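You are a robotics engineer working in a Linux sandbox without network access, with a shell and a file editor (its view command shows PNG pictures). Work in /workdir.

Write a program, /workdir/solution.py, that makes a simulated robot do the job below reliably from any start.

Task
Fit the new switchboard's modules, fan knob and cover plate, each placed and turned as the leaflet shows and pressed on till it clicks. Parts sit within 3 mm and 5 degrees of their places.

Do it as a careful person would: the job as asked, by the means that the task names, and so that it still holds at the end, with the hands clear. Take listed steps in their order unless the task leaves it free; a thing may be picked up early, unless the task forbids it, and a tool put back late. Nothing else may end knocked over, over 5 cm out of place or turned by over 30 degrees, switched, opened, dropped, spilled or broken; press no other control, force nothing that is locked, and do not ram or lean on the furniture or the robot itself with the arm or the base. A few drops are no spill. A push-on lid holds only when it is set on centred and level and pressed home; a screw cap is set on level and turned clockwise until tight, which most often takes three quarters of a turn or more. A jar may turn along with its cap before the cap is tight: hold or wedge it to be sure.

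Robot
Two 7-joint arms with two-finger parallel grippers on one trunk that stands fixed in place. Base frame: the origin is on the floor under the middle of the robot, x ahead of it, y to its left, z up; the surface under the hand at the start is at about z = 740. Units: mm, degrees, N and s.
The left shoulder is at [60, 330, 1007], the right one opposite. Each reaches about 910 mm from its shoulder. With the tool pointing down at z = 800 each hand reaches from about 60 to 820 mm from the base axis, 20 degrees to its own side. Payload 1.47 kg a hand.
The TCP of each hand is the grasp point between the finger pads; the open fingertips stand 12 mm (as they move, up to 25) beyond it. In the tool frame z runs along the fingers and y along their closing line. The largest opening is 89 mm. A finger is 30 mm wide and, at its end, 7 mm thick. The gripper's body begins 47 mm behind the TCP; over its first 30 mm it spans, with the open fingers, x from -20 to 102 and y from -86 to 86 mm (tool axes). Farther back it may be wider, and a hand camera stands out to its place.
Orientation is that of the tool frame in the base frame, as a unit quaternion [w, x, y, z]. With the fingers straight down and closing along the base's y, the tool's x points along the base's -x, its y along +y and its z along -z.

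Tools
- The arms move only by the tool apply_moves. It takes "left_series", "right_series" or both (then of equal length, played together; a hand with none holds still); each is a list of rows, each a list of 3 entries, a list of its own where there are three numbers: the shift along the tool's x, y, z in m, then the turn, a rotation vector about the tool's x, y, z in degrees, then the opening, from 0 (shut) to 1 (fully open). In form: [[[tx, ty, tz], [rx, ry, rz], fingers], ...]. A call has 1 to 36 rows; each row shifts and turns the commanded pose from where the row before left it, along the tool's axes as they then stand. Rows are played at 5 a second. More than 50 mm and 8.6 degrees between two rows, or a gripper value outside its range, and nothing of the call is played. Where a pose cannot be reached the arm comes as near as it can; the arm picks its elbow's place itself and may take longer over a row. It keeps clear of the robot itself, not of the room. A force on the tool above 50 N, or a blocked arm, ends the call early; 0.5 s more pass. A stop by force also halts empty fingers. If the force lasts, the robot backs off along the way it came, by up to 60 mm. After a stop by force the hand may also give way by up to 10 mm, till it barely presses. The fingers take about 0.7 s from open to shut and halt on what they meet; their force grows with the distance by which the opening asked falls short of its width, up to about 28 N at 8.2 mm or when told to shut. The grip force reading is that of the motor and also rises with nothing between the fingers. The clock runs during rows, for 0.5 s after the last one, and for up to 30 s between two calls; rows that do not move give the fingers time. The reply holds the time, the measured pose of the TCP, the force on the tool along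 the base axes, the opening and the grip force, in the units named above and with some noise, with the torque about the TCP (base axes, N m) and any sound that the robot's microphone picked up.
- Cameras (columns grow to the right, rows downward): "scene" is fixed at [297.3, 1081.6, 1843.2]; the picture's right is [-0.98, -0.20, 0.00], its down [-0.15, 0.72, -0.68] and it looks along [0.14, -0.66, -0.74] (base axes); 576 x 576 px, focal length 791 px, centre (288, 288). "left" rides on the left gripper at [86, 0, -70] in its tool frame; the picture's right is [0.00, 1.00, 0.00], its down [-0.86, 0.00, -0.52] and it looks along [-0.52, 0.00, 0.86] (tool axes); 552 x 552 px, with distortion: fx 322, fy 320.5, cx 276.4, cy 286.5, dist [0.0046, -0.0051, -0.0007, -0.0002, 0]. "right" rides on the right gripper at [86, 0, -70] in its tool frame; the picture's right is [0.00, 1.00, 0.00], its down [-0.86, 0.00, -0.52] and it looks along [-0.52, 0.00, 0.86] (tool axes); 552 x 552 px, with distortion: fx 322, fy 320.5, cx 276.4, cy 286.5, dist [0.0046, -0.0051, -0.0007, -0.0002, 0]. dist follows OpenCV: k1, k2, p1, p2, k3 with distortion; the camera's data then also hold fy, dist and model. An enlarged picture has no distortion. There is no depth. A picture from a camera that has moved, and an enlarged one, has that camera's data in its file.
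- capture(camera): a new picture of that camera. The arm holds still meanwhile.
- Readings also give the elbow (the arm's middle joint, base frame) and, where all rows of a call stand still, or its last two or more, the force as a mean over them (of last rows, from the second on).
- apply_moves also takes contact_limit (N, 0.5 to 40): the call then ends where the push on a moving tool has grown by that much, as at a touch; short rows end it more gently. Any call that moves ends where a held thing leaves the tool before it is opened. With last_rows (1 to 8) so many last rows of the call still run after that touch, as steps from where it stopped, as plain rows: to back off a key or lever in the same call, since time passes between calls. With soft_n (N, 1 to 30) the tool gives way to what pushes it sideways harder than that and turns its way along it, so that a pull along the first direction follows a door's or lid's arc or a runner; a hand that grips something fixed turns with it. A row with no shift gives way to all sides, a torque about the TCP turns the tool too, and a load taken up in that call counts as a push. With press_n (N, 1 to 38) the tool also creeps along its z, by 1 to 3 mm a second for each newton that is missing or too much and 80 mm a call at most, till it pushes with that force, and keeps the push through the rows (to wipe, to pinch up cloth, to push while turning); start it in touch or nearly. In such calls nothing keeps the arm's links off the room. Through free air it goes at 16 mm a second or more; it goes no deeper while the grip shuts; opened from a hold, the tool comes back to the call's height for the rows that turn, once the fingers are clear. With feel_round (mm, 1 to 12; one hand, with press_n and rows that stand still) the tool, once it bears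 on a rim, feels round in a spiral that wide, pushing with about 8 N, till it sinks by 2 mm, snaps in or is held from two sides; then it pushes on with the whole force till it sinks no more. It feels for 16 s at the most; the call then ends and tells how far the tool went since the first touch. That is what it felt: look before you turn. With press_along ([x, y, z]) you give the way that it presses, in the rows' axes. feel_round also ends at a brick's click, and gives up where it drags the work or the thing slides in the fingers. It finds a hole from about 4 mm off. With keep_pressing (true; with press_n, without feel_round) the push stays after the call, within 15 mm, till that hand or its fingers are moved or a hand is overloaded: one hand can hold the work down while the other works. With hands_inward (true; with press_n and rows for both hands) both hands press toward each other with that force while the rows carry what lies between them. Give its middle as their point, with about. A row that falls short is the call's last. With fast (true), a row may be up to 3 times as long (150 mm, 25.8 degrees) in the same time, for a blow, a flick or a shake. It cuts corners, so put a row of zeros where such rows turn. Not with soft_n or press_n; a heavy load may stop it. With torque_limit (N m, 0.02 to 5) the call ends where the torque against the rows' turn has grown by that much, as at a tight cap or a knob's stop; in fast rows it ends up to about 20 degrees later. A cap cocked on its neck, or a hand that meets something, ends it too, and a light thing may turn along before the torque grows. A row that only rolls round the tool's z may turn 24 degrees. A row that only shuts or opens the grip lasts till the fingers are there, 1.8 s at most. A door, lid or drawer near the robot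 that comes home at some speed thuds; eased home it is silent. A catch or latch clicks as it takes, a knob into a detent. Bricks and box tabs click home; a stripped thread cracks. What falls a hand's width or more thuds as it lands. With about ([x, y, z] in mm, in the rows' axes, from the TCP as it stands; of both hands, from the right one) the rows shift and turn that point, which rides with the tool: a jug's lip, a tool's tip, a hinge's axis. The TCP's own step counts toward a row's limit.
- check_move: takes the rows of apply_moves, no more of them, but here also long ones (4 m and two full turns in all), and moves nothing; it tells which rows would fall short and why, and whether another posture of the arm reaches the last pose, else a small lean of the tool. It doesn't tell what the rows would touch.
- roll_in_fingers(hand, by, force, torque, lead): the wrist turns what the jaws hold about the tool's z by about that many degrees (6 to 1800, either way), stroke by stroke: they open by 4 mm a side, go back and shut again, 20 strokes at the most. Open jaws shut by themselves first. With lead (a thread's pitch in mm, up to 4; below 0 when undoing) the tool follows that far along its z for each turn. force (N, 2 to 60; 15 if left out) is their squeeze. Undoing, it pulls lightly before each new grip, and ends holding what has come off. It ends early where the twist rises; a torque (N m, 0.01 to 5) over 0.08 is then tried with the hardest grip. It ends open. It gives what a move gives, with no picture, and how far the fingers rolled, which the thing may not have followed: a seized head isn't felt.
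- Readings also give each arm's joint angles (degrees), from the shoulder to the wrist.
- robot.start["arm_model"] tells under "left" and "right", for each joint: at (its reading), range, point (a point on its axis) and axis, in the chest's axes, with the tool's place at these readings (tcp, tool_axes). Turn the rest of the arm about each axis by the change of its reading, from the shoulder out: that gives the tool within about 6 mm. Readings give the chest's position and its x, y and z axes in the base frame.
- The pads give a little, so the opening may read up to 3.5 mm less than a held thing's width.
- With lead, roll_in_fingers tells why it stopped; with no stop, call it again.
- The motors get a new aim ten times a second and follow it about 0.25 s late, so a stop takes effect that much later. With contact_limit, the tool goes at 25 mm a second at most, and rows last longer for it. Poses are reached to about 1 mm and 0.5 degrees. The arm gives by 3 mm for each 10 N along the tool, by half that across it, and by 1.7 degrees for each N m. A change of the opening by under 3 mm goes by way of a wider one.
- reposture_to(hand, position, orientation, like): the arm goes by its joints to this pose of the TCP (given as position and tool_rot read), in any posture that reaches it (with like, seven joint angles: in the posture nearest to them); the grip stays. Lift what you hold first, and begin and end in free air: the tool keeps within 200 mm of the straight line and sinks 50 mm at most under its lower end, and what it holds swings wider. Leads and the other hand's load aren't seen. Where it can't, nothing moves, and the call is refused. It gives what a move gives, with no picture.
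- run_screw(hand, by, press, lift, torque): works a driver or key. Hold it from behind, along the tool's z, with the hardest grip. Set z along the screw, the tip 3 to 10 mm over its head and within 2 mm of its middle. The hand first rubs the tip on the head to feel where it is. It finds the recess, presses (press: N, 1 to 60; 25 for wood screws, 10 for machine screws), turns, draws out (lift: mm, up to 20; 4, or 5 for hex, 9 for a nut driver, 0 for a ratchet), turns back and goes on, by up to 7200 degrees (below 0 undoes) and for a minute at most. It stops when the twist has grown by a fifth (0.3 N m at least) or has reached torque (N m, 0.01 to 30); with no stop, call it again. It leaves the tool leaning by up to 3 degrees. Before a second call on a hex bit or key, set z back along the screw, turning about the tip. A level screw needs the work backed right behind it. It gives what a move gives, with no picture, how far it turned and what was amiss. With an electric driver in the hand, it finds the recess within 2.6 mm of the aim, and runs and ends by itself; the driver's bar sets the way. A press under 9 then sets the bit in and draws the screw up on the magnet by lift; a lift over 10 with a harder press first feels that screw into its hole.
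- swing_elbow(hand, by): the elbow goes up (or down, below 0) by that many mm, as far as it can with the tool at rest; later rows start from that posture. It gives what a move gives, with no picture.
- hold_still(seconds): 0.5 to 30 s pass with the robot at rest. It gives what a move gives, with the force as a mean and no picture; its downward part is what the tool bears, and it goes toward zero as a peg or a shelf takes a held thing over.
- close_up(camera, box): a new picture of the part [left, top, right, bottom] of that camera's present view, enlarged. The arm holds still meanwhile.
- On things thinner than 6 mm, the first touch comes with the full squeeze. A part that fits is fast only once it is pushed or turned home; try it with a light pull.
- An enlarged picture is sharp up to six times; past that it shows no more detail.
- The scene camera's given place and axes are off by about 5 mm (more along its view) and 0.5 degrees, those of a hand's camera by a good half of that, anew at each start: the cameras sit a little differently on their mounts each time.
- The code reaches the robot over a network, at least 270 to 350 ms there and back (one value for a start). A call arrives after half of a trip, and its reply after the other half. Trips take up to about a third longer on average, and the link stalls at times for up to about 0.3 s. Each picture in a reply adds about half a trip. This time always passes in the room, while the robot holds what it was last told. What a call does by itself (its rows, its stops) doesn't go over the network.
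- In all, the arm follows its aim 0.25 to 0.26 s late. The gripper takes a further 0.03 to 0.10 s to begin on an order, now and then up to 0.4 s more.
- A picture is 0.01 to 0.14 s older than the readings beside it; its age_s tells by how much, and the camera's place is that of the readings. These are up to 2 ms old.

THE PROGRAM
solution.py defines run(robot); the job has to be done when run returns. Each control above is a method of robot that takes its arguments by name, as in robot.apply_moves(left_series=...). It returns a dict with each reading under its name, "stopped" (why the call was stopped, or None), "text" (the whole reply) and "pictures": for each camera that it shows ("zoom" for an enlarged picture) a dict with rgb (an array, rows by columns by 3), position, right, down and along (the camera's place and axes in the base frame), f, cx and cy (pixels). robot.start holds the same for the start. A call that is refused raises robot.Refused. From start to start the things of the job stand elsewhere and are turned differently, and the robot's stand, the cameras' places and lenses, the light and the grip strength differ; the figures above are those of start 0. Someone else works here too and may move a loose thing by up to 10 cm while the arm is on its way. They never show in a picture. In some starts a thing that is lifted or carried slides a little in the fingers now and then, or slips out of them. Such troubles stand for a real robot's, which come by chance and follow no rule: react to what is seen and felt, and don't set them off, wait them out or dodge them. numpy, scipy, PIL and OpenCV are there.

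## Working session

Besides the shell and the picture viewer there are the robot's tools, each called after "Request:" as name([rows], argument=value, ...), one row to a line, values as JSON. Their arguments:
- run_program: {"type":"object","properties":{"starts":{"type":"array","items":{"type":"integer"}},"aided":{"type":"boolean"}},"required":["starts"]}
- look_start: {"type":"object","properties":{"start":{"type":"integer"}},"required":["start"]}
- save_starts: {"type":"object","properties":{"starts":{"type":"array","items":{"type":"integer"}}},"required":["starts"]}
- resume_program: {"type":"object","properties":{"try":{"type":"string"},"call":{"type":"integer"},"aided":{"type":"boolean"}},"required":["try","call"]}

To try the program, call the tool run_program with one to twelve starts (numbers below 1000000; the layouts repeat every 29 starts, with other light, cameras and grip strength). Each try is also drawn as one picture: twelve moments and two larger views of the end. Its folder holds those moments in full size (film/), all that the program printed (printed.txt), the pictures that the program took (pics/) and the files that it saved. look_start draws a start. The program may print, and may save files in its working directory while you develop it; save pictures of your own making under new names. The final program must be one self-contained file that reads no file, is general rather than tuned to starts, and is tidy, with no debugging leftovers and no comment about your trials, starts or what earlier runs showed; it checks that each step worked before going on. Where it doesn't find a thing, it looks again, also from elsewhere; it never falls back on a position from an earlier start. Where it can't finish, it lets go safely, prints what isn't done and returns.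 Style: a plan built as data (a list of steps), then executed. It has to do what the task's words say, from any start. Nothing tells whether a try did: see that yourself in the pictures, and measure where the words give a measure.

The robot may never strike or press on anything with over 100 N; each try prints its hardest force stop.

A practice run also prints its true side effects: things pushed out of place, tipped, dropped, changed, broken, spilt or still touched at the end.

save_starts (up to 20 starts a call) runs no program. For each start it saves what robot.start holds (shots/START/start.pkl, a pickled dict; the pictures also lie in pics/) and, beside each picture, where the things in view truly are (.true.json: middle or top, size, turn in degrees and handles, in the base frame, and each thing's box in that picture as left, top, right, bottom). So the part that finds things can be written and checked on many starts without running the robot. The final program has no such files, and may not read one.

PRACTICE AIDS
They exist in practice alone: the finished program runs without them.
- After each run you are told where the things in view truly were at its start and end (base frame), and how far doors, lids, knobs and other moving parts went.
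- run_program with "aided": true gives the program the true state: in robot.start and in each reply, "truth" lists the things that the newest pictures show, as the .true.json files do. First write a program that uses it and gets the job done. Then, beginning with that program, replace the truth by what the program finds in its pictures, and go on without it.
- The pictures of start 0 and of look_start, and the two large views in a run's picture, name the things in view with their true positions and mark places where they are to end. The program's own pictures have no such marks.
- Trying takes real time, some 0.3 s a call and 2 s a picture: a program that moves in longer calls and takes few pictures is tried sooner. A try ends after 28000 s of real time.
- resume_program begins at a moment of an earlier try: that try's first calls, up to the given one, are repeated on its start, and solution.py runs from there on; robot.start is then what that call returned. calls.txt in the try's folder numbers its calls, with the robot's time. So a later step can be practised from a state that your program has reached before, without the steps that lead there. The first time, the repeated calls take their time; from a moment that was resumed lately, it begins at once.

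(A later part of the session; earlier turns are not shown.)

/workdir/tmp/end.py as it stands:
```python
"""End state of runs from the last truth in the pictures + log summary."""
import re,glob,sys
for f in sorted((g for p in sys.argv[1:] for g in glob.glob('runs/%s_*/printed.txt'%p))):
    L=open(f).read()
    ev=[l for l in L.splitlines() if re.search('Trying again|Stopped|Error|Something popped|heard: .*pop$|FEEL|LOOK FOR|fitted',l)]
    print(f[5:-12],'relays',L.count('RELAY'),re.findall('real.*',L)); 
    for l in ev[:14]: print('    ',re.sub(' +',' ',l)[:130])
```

Request:
run_program(starts=[232,235,238,239,240,242,244,246,248,249,250,251], aided=true)

```text
start 232: the program ran to its end; ended at 664 s after 337 calls; force stops 0; side effects: none; picture: runs/027_start232/film.png
truly, at the start (base frame, mm): grid box middle [586.0, 72.0, 767.0], turned -91.0 degrees; rocker module middle [470.0, -213.0, 760.0], turned 107.0 degrees; rocker module middle [395.0, -403.0, 756.0], turned 128.0 degrees; rocker module middle [544.0, -173.0, 760.0], turned -155.0 degrees; rocker module middle [747.0, -398.0, 756.0], turned -40.0 degrees; regulator module middle [624.0, -177.0, 764.0], turned -26.0 degrees; indicator module middle [371.0, -194.0, 756.0], turned 30.0 degrees; socket module middle [608.0, -284.0, 759.0], turned 9.0 degrees; power module middle [729.0, -311.0, 756.0], turned 142.0 degrees; charger module middle [433.0, 59.0, 755.0], turned -126.0 degrees; blank module middle [523.0, -339.0, 759.0], turned 149.0 degrees; fan knob middle [720.0, -84.0, 747.0], turned 173.0 degrees; cover plate middle [519.0, 429.0, 756.0], turned -162.0 degrees; cover tray middle [541.0, 376.0, 746.0], turned -84.0 degrees; module tray middle [565.0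, -240.0, 745.0], turned -90.0 degrees
truly, at the end (base frame, mm): grid box middle [586.0, 72.0, 767.0], turned -91.0 degrees; rocker module middle [622.0, 127.0, 790.0], turned -91.0 degrees; rocker module middle [622.0, 82.0, 790.0], turned -91.0 degrees; rocker module middle [622.0, 105.0, 790.0], turned -91.0 degrees; rocker module middle [621.0, 60.0, 790.0], turned -91.0 degrees; regulator module middle [620.0, 26.0, 794.0], turned -91.0 degrees; indicator module middle [553.0, 128.0, 790.0], turned 89.0 degrees; socket module middle [552.0, 95.0, 789.0], turned -91.0 degrees; power module middle [552.0, 61.0, 790.0], turned -91.0 degrees; charger module middle [552.0, 39.0, 789.0], turned -91.0 degrees; blank module middle [551.0, 16.0, 789.0], turned -91.0 degrees; fan knob middle [620.0, 26.0, 811.0], turned -91.0 degrees; cover plate middle [586.0, 72.0, 798.0], turned 89.0 degrees; cover tray middle [541.0, 376.0, 746.0], turned -84.0 degrees; module tray middle [565.0, -240.0, 745.0], turned -90.0 degrees
 72.8 816.7 -91.    0. ] off [ 0.7 -0.3  9.8  0.2  0.1] F [0.5 0.  0.6] gap 0.1 heard: snap 
335  658.5    pressed cover above 0.8 {'snap': 1}
All parts are fitted.
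...................................................................................................
...................................................................................................
...................................................................................................
...................................................................................................
...................................................................................................
...................................................................................................
...................................................................................................
...................................................................................................
...................................................................................................
...................................................................................................
...................................................................................................
...................................................................................................
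...................................................................................................
...................................................................................................
...................................................................................................
...................................................................................................
...................................................................................................
...................................................................................................
...................................................................................................
...................................................................................................
...................................................................................................
...................................................................................................
...................................................................................................
real 1178 s, cpu 87 s, 55 pictures

start 235: the program ran to its end; ended at 721 s after 373 calls; force stops 0; side effects: none; picture: runs/027_start235/film.png
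truly, at the start (base frame, mm): grid box middle [615.0, 76.0, 767.0], turned -92.0 degrees; rocker module middle [507.0, -231.0, 760.0], turned -86.0 degrees; rocker module middle [701.0, -293.0, 760.0], turned 10.0 degrees; rocker module middle [768.0, -104.0, 756.0], turned -5.0 degrees; rocker module middle [514.0, -126.0, 760.0], turned -98.0 degrees; regulator module middle [635.0, -265.0, 764.0], turned 109.0 degrees; indicator module middle [665.0, -148.0, 760.0], turned -129.0 degrees; socket module middle [792.0, -299.0, 755.0], turned -7.0 degrees; power module middle [434.0, -93.0, 756.0], turned 46.0 degrees; charger module middle [442.0, -230.0, 755.0], turned 9.0 degrees; blank module middle [491.0, -424.0, 755.0], turned 89.0 degrees; fan knob middle [603.0, -431.0, 747.0], turned -80.0 degrees; cover plate middle [564.0, 419.0, 756.0], turned 64.0 degrees; module tray middle [615.0, -240.0, 745.0], turned -90.0 degrees; cover tray middle [591.0, 395.0, 746.0], turned -87.0 degrees
truly, at the end (base frame, mm): grid box middle [615.0, 76.0, 767.0], turned -92.0 degrees; rocker module middle [651.0, 109.0, 790.0], turned -91.0 degrees; rocker module middle [650.0, 87.0, 790.0], turned -92.0 degrees; rocker module middle [650.0, 64.0, 790.0], turned -92.0 degrees; rocker module middle [652.0, 132.0, 790.0], turned -92.0 degrees; regulator module middle [649.0, 30.0, 794.0], turned -92.0 degrees; indicator module middle [583.0, 134.0, 790.0], turned -92.0 degrees; socket module middle [582.0, 100.0, 789.0], turned -92.0 degrees; power module middle [581.0, 66.0, 790.0], turned -92.0 degrees; charger module middle [580.0, 44.0, 789.0], turned 88.0 degrees; blank module middle [580.0, 21.0, 789.0], turned -92.0 degrees; fan knob middle [649.0, 30.0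, 811.0], turned -92.0 degrees; cover plate middle [615.0, 76.0, 798.0], turned -92.0 degrees; cover tray middle [591.0, 395.0, 746.0], turned -87.0 degrees; module tray middle [615.0, -239.0, 745.0], turned -90.0 degrees
.3 817.1 -91.6   0. ] off [-0.   0.5  9.5 -0.  -0. ] F [-0.5  0.7  0.2] gap 0.1 heard: snap 
371  717.1    pressed cover above 0.5 {'snap': 1}
All parts are fitted.
...................................................................................................
...................................................................................................
...................................................................................................
...................................................................................................
...................................................................................................
...................................................................................................
...................................................................................................
...................................................................................................
...................................................................................................
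...................................................................................................
...................................................................................................
...................................................................................................
...................................................................................................
...................................................................................................
...................................................................................................
...................................................................................................
...................................................................................................
...................................................................................................
...................................................................................................
...................................................................................................
...................................................................................................
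...................................................................................................
...................................................................................................
real 1281 s, cpu 98 s, 61 pictures

start 238: the program ran to its end; ended at 750 s after 374 calls; force stops 0; side effects: none; picture: runs/027_start238/film.png
truly, at the start (base frame, mm): grid box middle [606.0, 111.0, 767.0], turned -4.0 degrees; rocker module middle [488.0, -77.0, 756.0], turned 153.0 degrees; rocker module middle [605.0, -412.0, 756.0], turned -116.0 degrees; rocker module middle [716.0, -239.0, 760.0], turned -6.0 degrees; rocker module middle [528.0, -456.0, 756.0], turned -80.0 degrees; regulator module middle [638.0, -338.0, 764.0], turned 91.0 degrees; indicator module middle [606.0, -205.0, 760.0], turned -122.0 degrees; socket module middle [807.0, -215.0, 755.0], turned -158.0 degrees; power module middle [767.0, -62.0, 756.0], turned -175.0 degrees; charger module middle [669.0, -421.0, 755.0], turned -170.0 degrees; blank module middle [440.0, -300.0, 755.0], turned -99.0 degrees; fan knob middle [455.0, -241.0, 747.0], turned -166.0 degrees; cover plate middle [558.0, 390.0, 756.0], turned 148.0 degrees; module tray middle [615.0, -240.0, 745.0], turned -90.0 degrees; cover tray middle [606.0, 392.0, 746.0], turned -105.0 degrees
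truly, at the end (base frame, mm): grid box middle [606.0, 111.0, 767.0], turned -4.0 degrees; rocker module middle [597.0, 146.0, 790.0], turned -4.0 degrees; rocker module middle [620.0, 145.0, 790.0], turned -4.0 degrees; rocker module middle [552.0, 150.0, 790.0], turned -4.0 degrees; rocker module middle [575.0, 148.0, 790.0], turned -4.0 degrees; regulator module middle [653.0, 143.0, 794.0], turned -4.0 degrees; indicator module middle [548.0, 81.0, 790.0], turned 176.0 degrees; socket module middle [581.0, 78.0, 789.0], turned -4.0 degrees; power module middle [615.0, 76.0, 790.0], turned -4.0 degrees; charger module middle [637.0, 75.0, 789.0], turned 176.0 degrees; blank module middle [660.0, 73.0, 789.0], turned 176.0 degrees; fan knob middle [653.0, 143.0, 811.0], turned -4.0 degrees; cover plate middle [606.0, 111.0, 798.0], turned 176.0 degrees; cover tray middle [606.0, 392.0, 746.0], turned -105.0 degrees; module tray middle [615.0, -240.0, 745.0], turned -90.0 degrees
0.4 {'snap': 1}
373  747.6    wound left [ 18. -46. -35. 144. -24.  62.  -3.]
374  749.9    unwound left [ -7. -38. -16. 145.  -5.  58. -19.]
All parts are fitted.
...................................................................................................
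...................................................................................................
...................................................................................................
...................................................................................................
...................................................................................................
...................................................................................................
...................................................................................................
...................................................................................................
...................................................................................................
...................................................................................................
...................................................................................................
...................................................................................................
...................................................................................................
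...................................................................................................
...................................................................................................
...................................................................................................
...................................................................................................
...................................................................................................
...................................................................................................
...................................................................................................
...................................................................................................
...................................................................................................
...................................................................................................
real 1348 s, cpu 100 s, 57 pictures

start 239: the program ran to its end; ended at 796 s after 404 calls; force stops 0; side effects: none; picture: runs/027_start239/film.png
truly, at the start (base frame, mm): grid box middle [679.0, 80.0, 767.0], turned -177.0 degrees; rocker module middle [540.0, -200.0, 756.0], turned 82.0 degrees; rocker module middle [792.0, -453.0, 756.0], turned 156.0 degrees; rocker module middle [690.0, -464.0, 756.0], turned -112.0 degrees; rocker module middle [715.0, -75.0, 756.0], turned -153.0 degrees; regulator module middle [705.0, -149.0, 764.0], turned 24.0 degrees; indicator module middle [700.0, -333.0, 760.0], turned 0.0 degrees; socket module middle [819.0, -339.0, 759.0], turned 17.0 degrees; power module middle [616.0, -214.0, 760.0], turned 34.0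 degrees; charger module middle [542.0, -129.0, 755.0], turned -34.0 degrees; blank module middle [795.0, -253.0, 759.0], turned 150.0 degrees; fan knob middle [579.0, -409.0, 747.0], turned 128.0 degrees; cover plate middle [698.0, 412.0, 756.0], turned 46.0 degrees; cover tray middle [686.0, 372.0, 746.0], turned -115.0 degrees
truly, at the end (base frame, mm): grid box middle [679.0, 80.0, 767.0], turned -177.0 degrees; rocker module middle [737.0, 49.0, 790.0], turned -177.0 degrees; rocker module middle [692.0, 46.0, 790.0], turned -177.0 degrees; rocker module middle [715.0, 47.0, 790.0], turned -177.0 degrees; rocker module middle [670.0, 45.0, 790.0], turned -177.0 degrees; regulator module middle [636.0, 43.0, 794.0], turned -177.0 degrees; indicator module middle [733.0, 117.0, 790.0], turned 3.0 degrees; socket module middle [700.0, 115.0, 789.0], turned -177.0 degrees; power module middle [666.0, 114.0, 790.0], turned -177.0 degrees; charger module middle [644.0, 112.0, 789.0], turned 3.0 degrees; blank module middle [621.0, 111.0, 789.0], turned -177.0 degrees; fan knob middle [636.0, 43.0, 811.0], turned -177.0 degrees; cover plate middle [679.0, 80.0, 798.0], turned 3.0 degrees; cover tray middle [686.0, 372.0, 746.0], turned -115.0 degrees
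6 817.4   3.1   0. ] off [ 1.9 -0.8  9.1  0.2 -0.1] F [-0.2  0.1  1.1] gap 0.1 heard: snap 
402  791.7    pressed cover above 0.1 {'snap': 1}
All parts are fitted.
...................................................................................................
...................................................................................................
...................................................................................................
...................................................................................................
...................................................................................................
...................................................................................................
...................................................................................................
...................................................................................................
...................................................................................................
...................................................................................................
...................................................................................................
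...................................................................................................
...................................................................................................
...................................................................................................
...................................................................................................
...................................................................................................
...................................................................................................
...................................................................................................
...................................................................................................
...................................................................................................
...................................................................................................
...................................................................................................
...................................................................................................
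real 1370 s, cpu 105 s, 72 pictures

start 240: the program ran to its end; ended at 663 s after 334 calls; force stops 0; side effects: none; picture: runs/027_start240/film.png
truly, at the start (base frame, mm): grid box middle [630.0, 115.0, 767.0], turned -90.0 degrees; rocker module middle [725.0, -78.0, 760.0], turned -80.0 degrees; rocker module middle [521.0, -289.0, 760.0], turned -73.0 degrees; rocker module middle [443.0, -42.0, 756.0], turned 47.0 degrees; rocker module middle [679.0, -412.0, 756.0], turned -57.0 degrees; regulator module middle [709.0, -146.0, 764.0], turned 96.0 degrees; indicator module middle [557.0, -413.0, 756.0], turned 157.0 degrees; socket module middle [528.0, -165.0, 759.0], turned 75.0 degrees; power module middle [778.0, -271.0, 756.0], turned 8.0 degrees; charger module middle [486.0, 47.0, 755.0], turned 36.0 degrees; blank module middle [435.0, -162.0, 755.0], turned -165.0 degrees; fan knob middle [485.0, 162.0, 747.0], turned -152.0 degrees; cover plate middle [527.0, 427.0, 755.0], turned 170.0 degrees; module tray middle [615.0, -190.0, 745.0], turned -90.0 degrees
truly, at the end (base frame, mm): grid box middle [630.0, 115.0, 767.0], turned -90.0 degrees; rocker module middle [665.0, 127.0, 790.0], turned -90.0 degrees; rocker module middle [665.0, 149.0, 790.0], turned -90.0 degrees; rocker module middle [665.0, 172.0, 790.0], turned -90.0 degrees; rocker module middle [665.0, 104.0, 790.0], turned -90.0 degrees; regulator module middle [665.0, 70.0, 794.0], turned -90.0 degrees; indicator module middle [595.0, 172.0, 790.0], turned -90.0 degrees; socket module middle [595.0, 138.0, 789.0], turned -90.0 degrees; power module middle [596.0, 104.0, 790.0], turned -90.0 degrees; charger module middle [596.0, 82.0, 789.0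], turned 90.0 degrees; blank module middle [596.0, 59.0, 789.0], turned -90.0 degrees; fan knob middle [665.0, 70.0, 811.0], turned -90.0 degrees; cover plate middle [630.0, 115.0, 798.0], turned 90.0 degrees; cover tray middle [607.0, 484.0, 746.0], turned -73.0 degrees
.4 817.  -89.9   0. ] off [ 0.2 -0.   9.4  0.1  0.2] F [-0.1  0.8 -0.2] gap 0.0 heard: snap 
332  659.2    pressed cover above 0.4 {'snap': 1}
All parts are fitted.
...................................................................................................
...................................................................................................
...................................................................................................
...................................................................................................
...................................................................................................
...................................................................................................
...................................................................................................
...................................................................................................
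...................................................................................................
...................................................................................................
...................................................................................................
...................................................................................................
...................................................................................................
...................................................................................................
...................................................................................................
...................................................................................................
...................................................................................................
...................................................................................................
...................................................................................................
...................................................................................................
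...................................................................................................
...................................................................................................
...................................................................................................
real 1195 s, cpu 90 s, 54 pictures

start 242: the program ran to its end; ended at 790 s after 382 calls; force stops 0; side effects: none; picture: runs/027_start242/film.png
truly, at the start (base frame, mm): grid box middle [640.0, 106.0, 767.0], turned -90.0 degrees; rocker module middle [583.0, -381.0, 756.0], turned -25.0 degrees; rocker module middle [718.0, -221.0, 760.0], turned -170.0 degrees; rocker module middle [796.0, -274.0, 756.0], turned 68.0 degrees; rocker module middle [610.0, -281.0, 760.0], turned 72.0 degrees; regulator module middle [689.0, -91.0, 764.0], turned 72.0 degrees; indicator module middle [444.0, -241.0, 756.0], turned 78.0 degrees; socket module middle [652.0, -388.0, 755.0], turned 53.0 degrees; power module middle [483.0, 28.0, 756.0], turned 25.0 degrees; charger module middle [537.0, -253.0, 759.0], turned 10.0 degrees; blank module middle [449.0, -177.0, 755.0], turned -14.0 degrees; fan knob middle [493.0, 162.0, 747.0], turned 55.0 degrees; cover plate middle [602.0, 444.0, 756.0], turned 7.0 degrees; module tray middle [615.0, -190.0, 745.0], turned -90.0 degrees; cover tray middle [643.0, 436.0, 746.0], turned -101.0 degrees
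truly, at the end (base frame, mm): grid box middle [640.0, 106.0, 767.0], turned -90.0 degrees; rocker module middle [675.0, 163.0, 790.0], turned -90.0 degrees; rocker module middle [675.0, 140.0, 790.0], turned -90.0 degrees; rocker module middle [675.0, 95.0, 790.0], turned -90.0 degrees; rocker module middle [675.0, 118.0, 790.0], turned -90.0 degrees; regulator module middle [675.0, 61.0, 794.0], turned -90.0 degrees; indicator module middle [606.0, 163.0, 790.0], turned 90.0 degrees; socket module middle [606.0, 129.0, 789.0], turned -90.0 degrees; power module middle [606.0, 95.0, 790.0], turned -90.0 degrees; charger module middle [606.0, 73.0, 789.0], turned 90.0 degrees; blank module middle [606.0, 50.0, 789.0], turned -90.0 degrees; fan knob middle [675.0, 61.0, 811.0], turned -90.0 degrees; cover plate middle [640.0, 106.0, 798.0], turned -90.0 degrees; cover tray middle [643.0, 436.0, 746.0], turned -101.0 degrees
0.0 {'snap': 1}
381  787.8    wound left [-39. -38.  10. 145.  16.  61. -37.]
382  789.6    unwound left [ -7. -39. -15. 145.  -5.  59. -18.]
All parts are fitted.
...................................................................................................
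...................................................................................................
...................................................................................................
...................................................................................................
...................................................................................................
...................................................................................................
...................................................................................................
...................................................................................................
...................................................................................................
...................................................................................................
...................................................................................................
...................................................................................................
...................................................................................................
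...................................................................................................
...................................................................................................
...................................................................................................
...................................................................................................
...................................................................................................
...................................................................................................
...................................................................................................
...................................................................................................
...................................................................................................
...................................................................................................
real 1450 s, cpu 103 s, 63 pictures

start 244: the program ran to its end; ended at 734 s after 377 calls; force stops 0; side effects: none; picture: runs/027_start244/film.png
truly, at the start (base frame, mm): grid box middle [640.0, 17.0, 767.0], turned -87.0 degrees; rocker module middle [487.0, -11.0, 756.0], turned 5.0 degrees; rocker module middle [542.0, -334.0, 760.0], turned 62.0 degrees; rocker module middle [528.0, -273.0, 760.0], turned 96.0 degrees; rocker module middle [708.0, -346.0, 760.0], turned -58.0 degrees; regulator module middle [782.0, -297.0, 760.0], turned 62.0 degrees; indicator module middle [486.0, -100.0, 756.0], turned 37.0 degrees; socket module middle [664.0, -509.0, 755.0], turned 142.0 degrees; power module middle [583.0, -254.0, 760.0], turned 179.0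 degrees; charger module middle [449.0, -175.0, 755.0], turned -2.0 degrees; blank module middle [441.0, -341.0, 755.0], turned 134.0 degrees; fan knob middle [542.0, -205.0, 751.0], turned 23.0 degrees; cover plate middle [616.0, 395.0, 754.0], turned -101.0 degrees; module tray middle [615.0, -290.0, 745.0], turned -90.0 degrees; cover tray middle [603.0, 356.0, 746.0], turned -105.0 degrees
truly, at the end (base frame, mm): grid box middle [640.0, 17.0, 767.0], turned -87.0 degrees; rocker module middle [671.0, 75.0, 790.0], turned -87.0 degrees; rocker module middle [673.0, 53.0, 790.0], turned -87.0 degrees; rocker module middle [674.0, 30.0, 790.0], turned -86.0 degrees; rocker module middle [675.0, 8.0, 790.0], turned -87.0 degrees; regulator module middle [677.0, -26.0, 794.0], turned -87.0 degrees; indicator module middle [602.0, 71.0, 790.0], turned 93.0 degrees; socket module middle [604.0, 37.0, 789.0], turned -87.0 degrees; power module middle [606.0, 4.0, 790.0], turned -87.0 degrees; charger module middle [608.0, -19.0, 789.0], turned 93.0 degrees; blank module middle [609.0, -41.0, 789.0], turned -87.0 degrees; fan knob middle [677.0, -26.0, 811.0], turned -87.0 degrees; cover plate middle [640.0, 17.0, 798.0], turned 93.0 degrees; cover tray middle [603.0, 356.0, 746.0], turned -105.0 degrees; module tray middle [615.0, -290.0, 745.0], turned -90.0 degrees
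0.5 {'snap': 1}
376  732.4    wound left [-36. -38.   8. 145.  14.  60. -35.]
377  733.9    unwound left [ -7. -39. -16. 146.  -5.  58. -18.]
All parts are fitted.
...................................................................................................
...................................................................................................
...................................................................................................
...................................................................................................
...................................................................................................
...................................................................................................
...................................................................................................
...................................................................................................
...................................................................................................
...................................................................................................
...................................................................................................
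...................................................................................................
...................................................................................................
...................................................................................................
...................................................................................................
...................................................................................................
...................................................................................................
...................................................................................................
...................................................................................................
...................................................................................................
...................................................................................................
...................................................................................................
...................................................................................................
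real 1292 s, cpu 108 s, 64 pictures

start 246: the program ran to its end; ended at 736 s after 378 calls; force stops 0; side effects: none; picture: runs/027_start246/film.png
truly, at the start (base frame, mm): grid box middle [630.0, 65.0, 767.0], turned -90.0 degrees; rocker module middle [684.0, -290.0, 760.0], turned -47.0 degrees; rocker module middle [485.0, 35.0, 756.0], turned 12.0 degrees; rocker module middle [708.0, -130.0, 760.0], turned 96.0 degrees; rocker module middle [805.0, -215.0, 756.0], turned 158.0 degrees; regulator module middle [493.0, -434.0, 760.0], turned -125.0 degrees; indicator module middle [681.0, -399.0, 756.0], turned -50.0 degrees; socket module middle [432.0, -178.0, 755.0], turned -111.0 degrees; power module middle [726.0, -229.0, 760.0], turned 96.0 degrees; charger module middle [664.0, -460.0, 755.0], turned -150.0 degrees; blank module middle [633.0, -198.0, 759.0], turned 151.0 degrees; fan knob middle [788.0, 174.0, 747.0], turned -49.0 degrees; cover plate middle [654.0, 337.0, 756.0], turned -155.0 degrees; cover tray middle [620.0, 370.0, 746.0], turned -90.0 degrees; module tray middle [615.0, -240.0, 745.0], turned -90.0 degrees
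truly, at the end (base frame, mm): grid box middle [630.0, 65.0, 767.0], turned -90.0 degrees; rocker module middle [665.0, 54.0, 790.0], turned -90.0 degrees; rocker module middle [665.0, 122.0, 790.0], turned -90.0 degrees; rocker module middle [665.0, 77.0, 790.0], turned -90.0 degrees; rocker module middle [665.0, 99.0, 790.0], turned -90.0 degrees; regulator module middle [665.0, 20.0, 794.0], turned -90.0 degrees; indicator module middle [596.0, 122.0, 790.0], turned -90.0 degrees; socket module middle [596.0, 88.0, 789.0], turned -90.0 degrees; power module middle [595.0, 54.0, 790.0], turned -90.0 degrees; charger module middle [596.0, 32.0, 789.0], turned -90.0 degrees; blank module middle [596.0, 9.0, 789.0], turned -90.0 degrees; fan knob middle [665.0, 20.0, 811.0], turned -90.0 degrees; cover plate middle [630.0, 65.0, 798.0], turned 90.0 degrees; cover tray middle [620.0, 370.0, 746.0], turned -90.0 degrees; module tray middle [615.0, -240.0, 745.0], turned -90.0 degrees
 66.2 817.1 -90.    0. ] off [ 0.5 -0.2  9.4 -0.1 -0.1] F [0.5 1.2 0.4] gap 0.0 heard: snap 
376  731.4    pressed cover above 0.4 {'snap': 1}
All parts are fitted.
...................................................................................................
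...................................................................................................
...................................................................................................
...................................................................................................
...................................................................................................
...................................................................................................
...................................................................................................
...................................................................................................
...................................................................................................
...................................................................................................
...................................................................................................
...................................................................................................
...................................................................................................
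...................................................................................................
...................................................................................................
...................................................................................................
...................................................................................................
...................................................................................................
...................................................................................................
...................................................................................................
...................................................................................................
...................................................................................................
...................................................................................................
real 1327 s, cpu 92 s, 56 pictures

start 248: the program ran to its end; ended at 789 s after 430 calls; force stops 0; side effects: none; picture: runs/027_start248/film.png
truly, at the start (base frame, mm): grid box middle [610.0, 153.0, 767.0], turned 19.0 degrees; rocker module middle [610.0, -82.0, 760.0], turned -117.0 degrees; rocker module middle [425.0, -176.0, 756.0], turned -34.0 degrees; rocker module middle [726.0, -340.0, 756.0], turned 54.0 degrees; rocker module middle [691.0, -63.0, 760.0], turned 79.0 degrees; regulator module middle [786.0, -108.0, 760.0], turned -143.0 degrees; indicator module middle [582.0, -354.0, 756.0], turned -138.0 degrees; socket module middle [658.0, -174.0, 759.0], turned 168.0 degrees; power module middle [413.0, -105.0, 756.0], turned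 5.0 degrees; charger module middle [559.0, -168.0, 759.0], turned -38.0 degrees; blank module middle [466.0, -321.0, 755.0], turned 112.0 degrees; fan knob middle [662.0, -236.0, 751.0], turned 57.0 degrees; cover plate middle [579.0, 524.0, 756.0], turned -18.0 degrees; module tray middle [615.0, -140.0, 745.0], turned -90.0 degrees
truly, at the end (base frame, mm): grid box middle [611.0, 153.0, 767.0], turned 19.0 degrees; rocker module middle [568.0, 175.0, 790.0], turned 19.0 degrees; rocker module middle [547.0, 167.0, 790.0], turned 19.0 degrees; rocker module middle [589.0, 182.0, 790.0], turned 19.0 degrees; rocker module middle [610.0, 190.0, 790.0], turned 19.0 degrees; regulator module middle [642.0, 200.0, 794.0], turned 19.0 degrees; indicator module middle [568.0, 102.0, 790.0], turned -161.0 degrees; socket module middle [600.0, 113.0, 789.0], turned 19.0 degrees; power module middle [632.0, 124.0, 790.0], turned 19.0 degrees; charger module middle [654.0, 131.0, 789.0], turned 19.0 degrees; blank module middle [675.0, 138.0, 789.0], turned -161.0 degrees; fan knob middle [642.0, 200.0, 811.0], turned 16.0 degrees; cover plate middle [611.0, 153.0, 798.0], turned 19.0 degrees; cover tray middle [561.0, 448.0, 746.0], turned -91.0 degrees
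8 817.4  18.2   0. ] off [ 1.4  0.3  9.1  0.1 -0.2] F [-0.6  0.7  0.4] gap 0.3 heard: snap 
428  785.0    pressed cover above 0.1 {'snap': 1}
All parts are fitted.
...................................................................................................
...................................................................................................
...................................................................................................
...................................................................................................
...................................................................................................
...................................................................................................
...................................................................................................
...................................................................................................
...................................................................................................
...................................................................................................
...................................................................................................
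...................................................................................................
...................................................................................................
...................................................................................................
...................................................................................................
...................................................................................................
...................................................................................................
...................................................................................................
...................................................................................................
...................................................................................................
...................................................................................................
...................................................................................................
...................................................................................................
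real 1458 s, cpu 102 s, 69 pictures

start 249: the program ran to its end; ended at 769 s after 439 calls; force stops 0; side effects: none; picture: runs/027_start249/film.png
truly, at the start (base frame, mm): grid box middle [667.0, 65.0, 767.0], turned -96.0 degrees; rocker module middle [487.0, 111.0, 756.0], turned 61.0 degrees; rocker module middle [620.0, -277.0, 760.0], turned 75.0 degrees; rocker module middle [772.0, -432.0, 756.0], turned -178.0 degrees; rocker module middle [483.0, -222.0, 756.0], turned -12.0 degrees; regulator module middle [740.0, -214.0, 764.0], turned -116.0 degrees; indicator module middle [588.0, -461.0, 756.0], turned -159.0 degrees; socket module middle [776.0, -317.0, 759.0], turned -90.0 degrees; power module middle [673.0, -410.0, 756.0], turned 29.0 degrees; charger module middle [642.0, -124.0, 759.0], turned 85.0 degrees; blank module middle [843.0, -417.0, 755.0], turned 149.0 degrees; fan knob middle [508.0, -315.0, 747.0], turned 95.0 degrees; cover plate middle [630.0, 451.0, 756.0], turned -72.0 degrees
truly, at the end (base frame, mm): grid box middle [667.0, 65.0, 767.0], turned -96.0 degrees; rocker module middle [708.0, 118.0, 790.0], turned -96.0 degrees; rocker module middle [701.0, 51.0, 790.0], turned -96.0 degrees; rocker module middle [703.0, 73.0, 790.0], turned -96.0 degrees; rocker module middle [706.0, 96.0, 790.0], turned -96.0 degrees; regulator module middle [697.0, 17.0, 794.0], turned -96.0 degrees; indicator module middle [639.0, 125.0, 790.0], turned -96.0 degrees; socket module middle [635.0, 91.0, 789.0], turned -96.0 degrees; power module middle [632.0, 58.0, 790.0], turned -96.0 degrees; charger module middle [630.0, 35.0, 789.0], turned 84.0 degrees; blank module middle [628.0, 13.0, 789.0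], turned -96.0 degrees; fan knob middle [697.0, 17.0, 811.0], turned -97.0 degrees; cover plate middle [667.0, 65.0, 798.0], turned -96.0 degrees; cover tray middle [660.0, 388.0, 746.0], turned -90.0 degrees
.3 817.3 -95.8   0. ] off [ 0.4 -0.4  9.3 -0.1  0.1] F [-0.4  0.2  0.6] gap 0.1 heard: snap 
437  764.8    pressed cover above 0.3 {'snap': 1}
All parts are fitted.
...................................................................................................
...................................................................................................
...................................................................................................
...................................................................................................
...................................................................................................
...................................................................................................
...................................................................................................
...................................................................................................
...................................................................................................
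...................................................................................................
...................................................................................................
...................................................................................................
...................................................................................................
...................................................................................................
...................................................................................................
...................................................................................................
...................................................................................................
...................................................................................................
...................................................................................................
...................................................................................................
...................................................................................................
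...................................................................................................
...................................................................................................
real 1400 s, cpu 99 s, 78 pictures

start 250: the program ran to its end; ended at 937 s after 456 calls; force stops 0; side effects: none; picture: runs/027_start250/film.png
truly, at the start (base frame, mm): grid box middle [644.0, 161.0, 767.0], turned -90.0 degrees; rocker module middle [524.0, -361.0, 756.0], turned -43.0 degrees; rocker module middle [685.0, -181.0, 760.0], turned 15.0 degrees; rocker module middle [532.0, -178.0, 760.0], turned 152.0 degrees; rocker module middle [460.0, 36.0, 756.0], turned -16.0 degrees; regulator module middle [704.0, -74.0, 764.0], turned -47.0 degrees; indicator module middle [416.0, -67.0, 756.0], turned -169.0 degrees; socket module middle [547.0, -48.0, 759.0], turned -173.0 degrees; power module middle [782.0, -269.0, 751.0], turned -167.0 degrees; charger module middle [789.0, -138.0, 755.0], turned 104.0 degrees; blank module middle [738.0, -347.0, 755.0], turned -140.0 degrees; fan knob middle [810.0, -216.0, 747.0], turned 96.0 degrees; cover plate middle [533.0, 541.0, 756.0], turned 28.0 degrees; module tray middle [615.0, -140.0, 745.0], turned -90.0 degrees
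truly, at the end (base frame, mm): grid box middle [644.0, 161.0, 767.0], turned -90.0 degrees; rocker module middle [679.0, 172.0, 790.0], turned -90.0 degrees; rocker module middle [679.0, 150.0, 790.0], turned -90.0 degrees; rocker module middle [679.0, 195.0, 790.0], turned -90.0 degrees; rocker module middle [679.0, 217.0, 790.0], turned -90.0 degrees; regulator module middle [678.0, 116.0, 794.0], turned -90.0 degrees; indicator module middle [610.0, 217.0, 790.0], turned 90.0 degrees; socket module middle [609.0, 184.0, 789.0], turned -90.0 degrees; power module middle [609.0, 150.0, 790.0], turned -90.0 degrees; charger module middle [610.0, 127.0, 789.0], turned -90.0 degrees; blank module middle [609.0, 105.0, 789.0], turned -90.0 degrees; fan knob middle [678.0, 116.0, 811.0], turned -92.0 degrees; cover plate middle [644.0, 161.0, 798.0], turned -90.0 degrees; cover tray middle [569.0, 516.0, 746.0], turned -65.0 degrees
 818.4 -90.2   0. ] off [-0.8 -0.4  8.3  0.   0.2] F [-0.5 -0.3  1.3] gap 0.1 heard: snap 
454  932.9    pressed cover above -0.7 {'snap': 1}
All parts are fitted.
...................................................................................................
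...................................................................................................
...................................................................................................
...................................................................................................
...................................................................................................
...................................................................................................
...................................................................................................
...................................................................................................
...................................................................................................
...................................................................................................
...................................................................................................
...................................................................................................
...................................................................................................
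...................................................................................................
...................................................................................................
...................................................................................................
...................................................................................................
...................................................................................................
...................................................................................................
...................................................................................................
...................................................................................................
...................................................................................................
...................................................................................................
real 1583 s, cpu 146 s, 75 pictures

start 251: the program ran to its end; ended at 657 s after 331 calls; force stops 0; side effects: none; picture: runs/027_start251/film.png
truly, at the start (base frame, mm): grid box middle [673.0, 16.0, 767.0], turned -90.0 degrees; rocker module middle [821.0, -148.0, 756.0], turned -152.0 degrees; rocker module middle [687.0, -383.0, 760.0], turned -141.0 degrees; rocker module middle [483.0, -207.0, 756.0], turned -139.0 degrees; rocker module middle [816.0, -54.0, 756.0], turned -31.0 degrees; regulator module middle [759.0, -240.0, 764.0], turned -59.0 degrees; indicator module middle [581.0, -526.0, 756.0], turned 140.0 degrees; socket module middle [720.0, -499.0, 755.0], turned -20.0 degrees; power module middle [654.0, -210.0, 760.0], turned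 129.0 degrees; charger module middle [513.0, -25.0, 755.0], turned -142.0 degrees; blank module middle [481.0, -448.0, 755.0], turned -18.0 degrees; fan knob middle [520.0, -102.0, 747.0], turned 63.0 degrees; cover plate middle [652.0, 307.0, 756.0], turned 174.0 degrees; module tray middle [665.0, -290.0, 745.0], turned -90.0 degrees
truly, at the end (base frame, mm): grid box middle [673.0, 16.0, 767.0], turned -90.0 degrees; rocker module middle [708.0, 27.0, 790.0], turned -90.0 degrees; rocker module middle [708.0, 50.0, 790.0], turned -90.0 degrees; rocker module middle [708.0, 72.0, 790.0], turned -90.0 degrees; rocker module middle [707.0, 5.0, 790.0], turned -90.0 degrees; regulator module middle [707.0, -29.0, 794.0], turned -90.0 degrees; indicator module middle [639.0, 72.0, 790.0], turned -90.0 degrees; socket module middle [639.0, 38.0, 789.0], turned -90.0 degrees; power module middle [639.0, 5.0, 790.0], turned -90.0 degrees; charger module middle [639.0, -18.0, 789.0], turned -90.0 degrees; blank module middle [639.0, -40.0, 789.0], turned 90.0 degrees; fan knob middle [707.0, -29.0, 811.0], turned -88.0 degrees; cover plate middle [673.0, 16.0, 798.0], turned 90.0 degrees; cover tray middle [665.0, 341.0, 746.0], turned -79.0 degrees; module tray middle [665.0, -290.0, 745.0], turned -90.0 degrees
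.8 816.9 -90.    0. ] off [-0.6 -0.3  9.7  0.1 -0.1] F [ 0.1 -0.1 -0.3] gap 0.0 heard: snap 
329  651.8    pressed cover above 0.7 {'snap': 1}
All parts are fitted.
...................................................................................................
...................................................................................................
...................................................................................................
...................................................................................................
...................................................................................................
...................................................................................................
...................................................................................................
...................................................................................................
...................................................................................................
...................................................................................................
...................................................................................................
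...................................................................................................
...................................................................................................
...................................................................................................
...................................................................................................
...................................................................................................
...................................................................................................
...................................................................................................
...................................................................................................
...................................................................................................
...................................................................................................
...................................................................................................
...................................................................................................
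real 1217 s, cpu 87 s, 54 pictures
```

```bash
cd /workdir; ./py tmp/end.py 027; for s in 248 250 251 249; do ./lg 027_start$s 0 9999 200 | sed -n '/STEP 10/,/STEP 11/p' | grep -E "box p|mouth|move|pressed"; echo; done
```

```text
027_start232 relays 0 ['real 1178 s, cpu 87 s, 55 pictures']
     All parts are fitted.
027_start235 relays 1 ['real 1281 s, cpu 98 s, 61 pictures']
     297 580.4 LOOK FOR charger [580.1 43. 798.7]
     Trying again: the charger did not click home.
     All parts are fitted.
027_start238 relays 2 ['real 1348 s, cpu 100 s, 57 pictures']
     All parts are fitted.
027_start239 relays 1 ['real 1370 s, cpu 105 s, 72 pictures']
     309 614.3 LOOK FOR blank [621. 110.7 798.8]
     Trying again: the blank did not click home.
     All parts are fitted.
027_start240 relays 1 ['real 1195 s, cpu 90 s, 54 pictures']
     All parts are fitted.
027_start242 relays 1 ['real 1450 s, cpu 103 s, 63 pictures']
     105 223.6 LOOK FOR rocker [675. 139.5 799. ]
     Trying again: the rocker did not click home.
     All parts are fitted.
027_start244 relays 1 ['real 1292 s, cpu 108 s, 64 pictures']
      95 199.2 LOOK FOR rocker [ 528. -272.9 769. ]
     Trying again: the fingers met something on the way down to the rocker.
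     301 597.8 LOOK FOR charger [607.3 -19.2 799.4]
     Trying again: the charger did not click home.
     All parts are fitted.
027_start246 relays 0 ['real 1327 s, cpu 92 s, 56 pictures']
     211 423.6 LOOK FOR power [ 725.1 -229.5 769. ]
     236 473.7 SOUND heard: pop
     Something popped near the power, and no part clicked in again.
     All parts are fitted.
027_start248 relays 1 ['real 1458 s, cpu 102 s, 69 pictures']
      87 168.2 LOOK FOR rocker [546. 167.8 798.8]
     Trying again: the rocker did not click home.
     354 653.2 LOOK FOR charger [653.6 131.3 798.7]
     Trying again: the charger did not click home.
     All parts are fitted.
027_start249 relays 0 ['real 1400 s, cpu 99 s, 78 pictures']
     143 260.4 LOOK FOR rocker [704.7 95.4 798.4]
     Trying again: the rocker did not click home.
     All parts are fitted.
027_start250 relays 5 ['real 1583 s, cpu 146 s, 75 pictures']
     286 580.6 LOOK FOR power [ 664.5 -151.8 756.4]
     All parts are fitted.
027_start251 relays 0 ['real 1217 s, cpu 87 s, 54 pictures']
     194 388.8 LOOK FOR indicator [ 581.4 -526.6 764.7]
     All parts are fitted.
387 712.8 move r ok to [662.4 -240.6 775.9 87.4 24. ] off [-1.2 1.1 -0.6 -0.1 -0.1] F [0.5 0.1 -0.6] gap 41.4 
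392 720.0 box p66 [610.6 152.5 794.3] y18.5 t0.3 sup0.96 | err [-0.5 -0.5 0.3] y-0.5 tilt0
393 723.0 move r ok to [640.4 197.2 854.7 48.5 24. ] off [-0.7 1.2 0.1 0.1 -0.2] F [0.3 -1. 0.1] gap 25.2 
395 726.4 move r ok to [640.4 197.2 838.7 48.5 24. ] off [-0.7 0.2 -0. -0.4 0.2] F [-0.8 -0.7 -0.1] gap 25.2 
400 731.1 in mouth [67] [-0. -0.1 0.3] y-1.9 t0.0 | err [-0.6 -0.7 -1.9] y0.6 tilt0
404 741.2 move r stop to [644. 201.2 841.3 48.5 25. ] off [1. 1.6 6. 0. 0.1] F [1.9 -0.6 1.2] gap 0.0 heard: snap 
405 742.6 pressed knob above 1.0 {'snap': 1}

401 829.5 move r ok to [809.7 -216.7 773.4 6.6 12. ] off [-0.4 0. -0.7 -0. 0.1] F [-1. 0.9 0. ] gap 40.8 
406 837.8 move r ok to [602. -86.8 792.6 -30. 12. ] off [0. 1.3 0.9 0.1 0.1] F [0.6 -0.7 0.4] gap 26.0 
407 840.7 move r stop to [602. -86.8 774.6 -30. 12. ] off [0.2 -0.4 2.1 0. -0.1] F [1.3 -0.5 0.6] gap 26.0 
417 862.9 move l ok to [602.9 -88.2 773.4 -135. 0. ] off [-1.2 1.2 1.5 0.1 -0. ] F [0.4 -0.1 0.2] gap 41.2 
422 872.9 box p72 [643.6 161.1 795. ] y-90.2 t0.0 sup0.86 | err [-0.4 0.1 1. ] y-0.2 tilt0
423 876.1 move l ok to [678.1 116.3 854.1 74.8 0. ] off [0.4 -1.3 0.9 -0.2 -0. ] F [0. 0.1 0.2] gap 25.8 
425 879.7 move l ok to [678.1 116.3 838.1 74.8 0. ] off [-0.1 0.4 -0. -0. -0. ] F [1.1 0.9 0.4] gap 25.8 
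430 886.1 in mouth [73] [-0.2 -0.1 2.7] y-1.7 t0.0 | err [-0.1 0.2 1.1] y0.1 tilt0
434 897.3 move l stop to [678. 116. 838.3 74.8 0. ] off [-0.4 -0.1 4.9 -0. 0. ] F [0.3 0. 1.6] gap 0.0 heard: snap 
435 898.6 pressed knob above -0.1 {'snap': 1}

288 574.6 move r ok to [521.9 -103.6 771.9 123. 12. ] off [0.6 0.8 0.2 0.1 -0. ] F [1.2 0.2 -0.4] gap 41.6 
293 584.8 box p51 [672.6 15.7 793.8] y-89.9 t0.1 sup0.91 | err [-0.4 -0.3 -0.2] y0.1 tilt0
294 587.8 move r ok to [706.1 -28.7 855.9 -29.9 12. ] off [0.6 -0.6 -1.3 -0.1 -0.3] F [-0.1 -0.2 -0.2] gap 25.5 
295 590.4 move r stop to [706.1 -28.7 839.9 -29.9 12. ] off [0.8 0.3 3.1 -0. -0.4] F [-1.1 -0.1 -0.8] gap 25.5 
296 591.6 move r ok to [706.1 -28.7 839.9 -29.9 12. ] off [-0.1 0.1 0.4 -0.1 0.3] F [-0.1 -0.3 -0.1] gap 25.5 
301 598.0 in mouth [52] [0.2 0.2 2.7] y2.0 t0.0 | err [-0.7 -0.4 -0.1] y0.1 tilt0
305 608.2 move r stop to [713.4 -32.9 839.9 -29.9 15. ] off [0.1 -0.3 6.5 0. 0. ] F [0.4 -0.4 1.1] gap 0.0 heard: snap 
306 609.4 pressed knob above 1.5 {'snap': 1}

396 691.7 move r ok to [509.4 -314.3 768.5 4.9 -12. ] off [0.7 1.4 -0.5 0.2 -0.1] F [-0.5 0. -0.5] gap 41.7 
401 700.3 box p75 [667.8 66. 794. ] y-95.9 t0.4 sup0.92 | err [0.6 1.1 0. ] y0.1 tilt0
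402 703.0 move r ok to [695. 17.9 851.9 174.1 -12. ] off [0.3 -0. -0.2 -0.1 -0.1] F [-0.8 -1.1 -0.4] gap 26.4 
403 705.4 move r ok to [695. 17.9 835.9 174.1 -12. ] off [0.4 -0.6 -0.5 -0.1 -0.1] F [-0.3 0.4 0. ] gap 26.4 
408 710.0 in mouth [76] [0.1 -0.1 2.6] y-0.7 t0.0 | err [0.3 0.6 0.1] y0.4 tilt0
412 723.8 move r stop to [700.1 24.4 840.1 69.1 15. ] off [-0.1 -0.6 6.3 0. 0.1] F [-0.2 0.5 0.4] gap 0.0 heard: snap 
413 725.0 pressed knob above 1.3 {'snap': 1}
```

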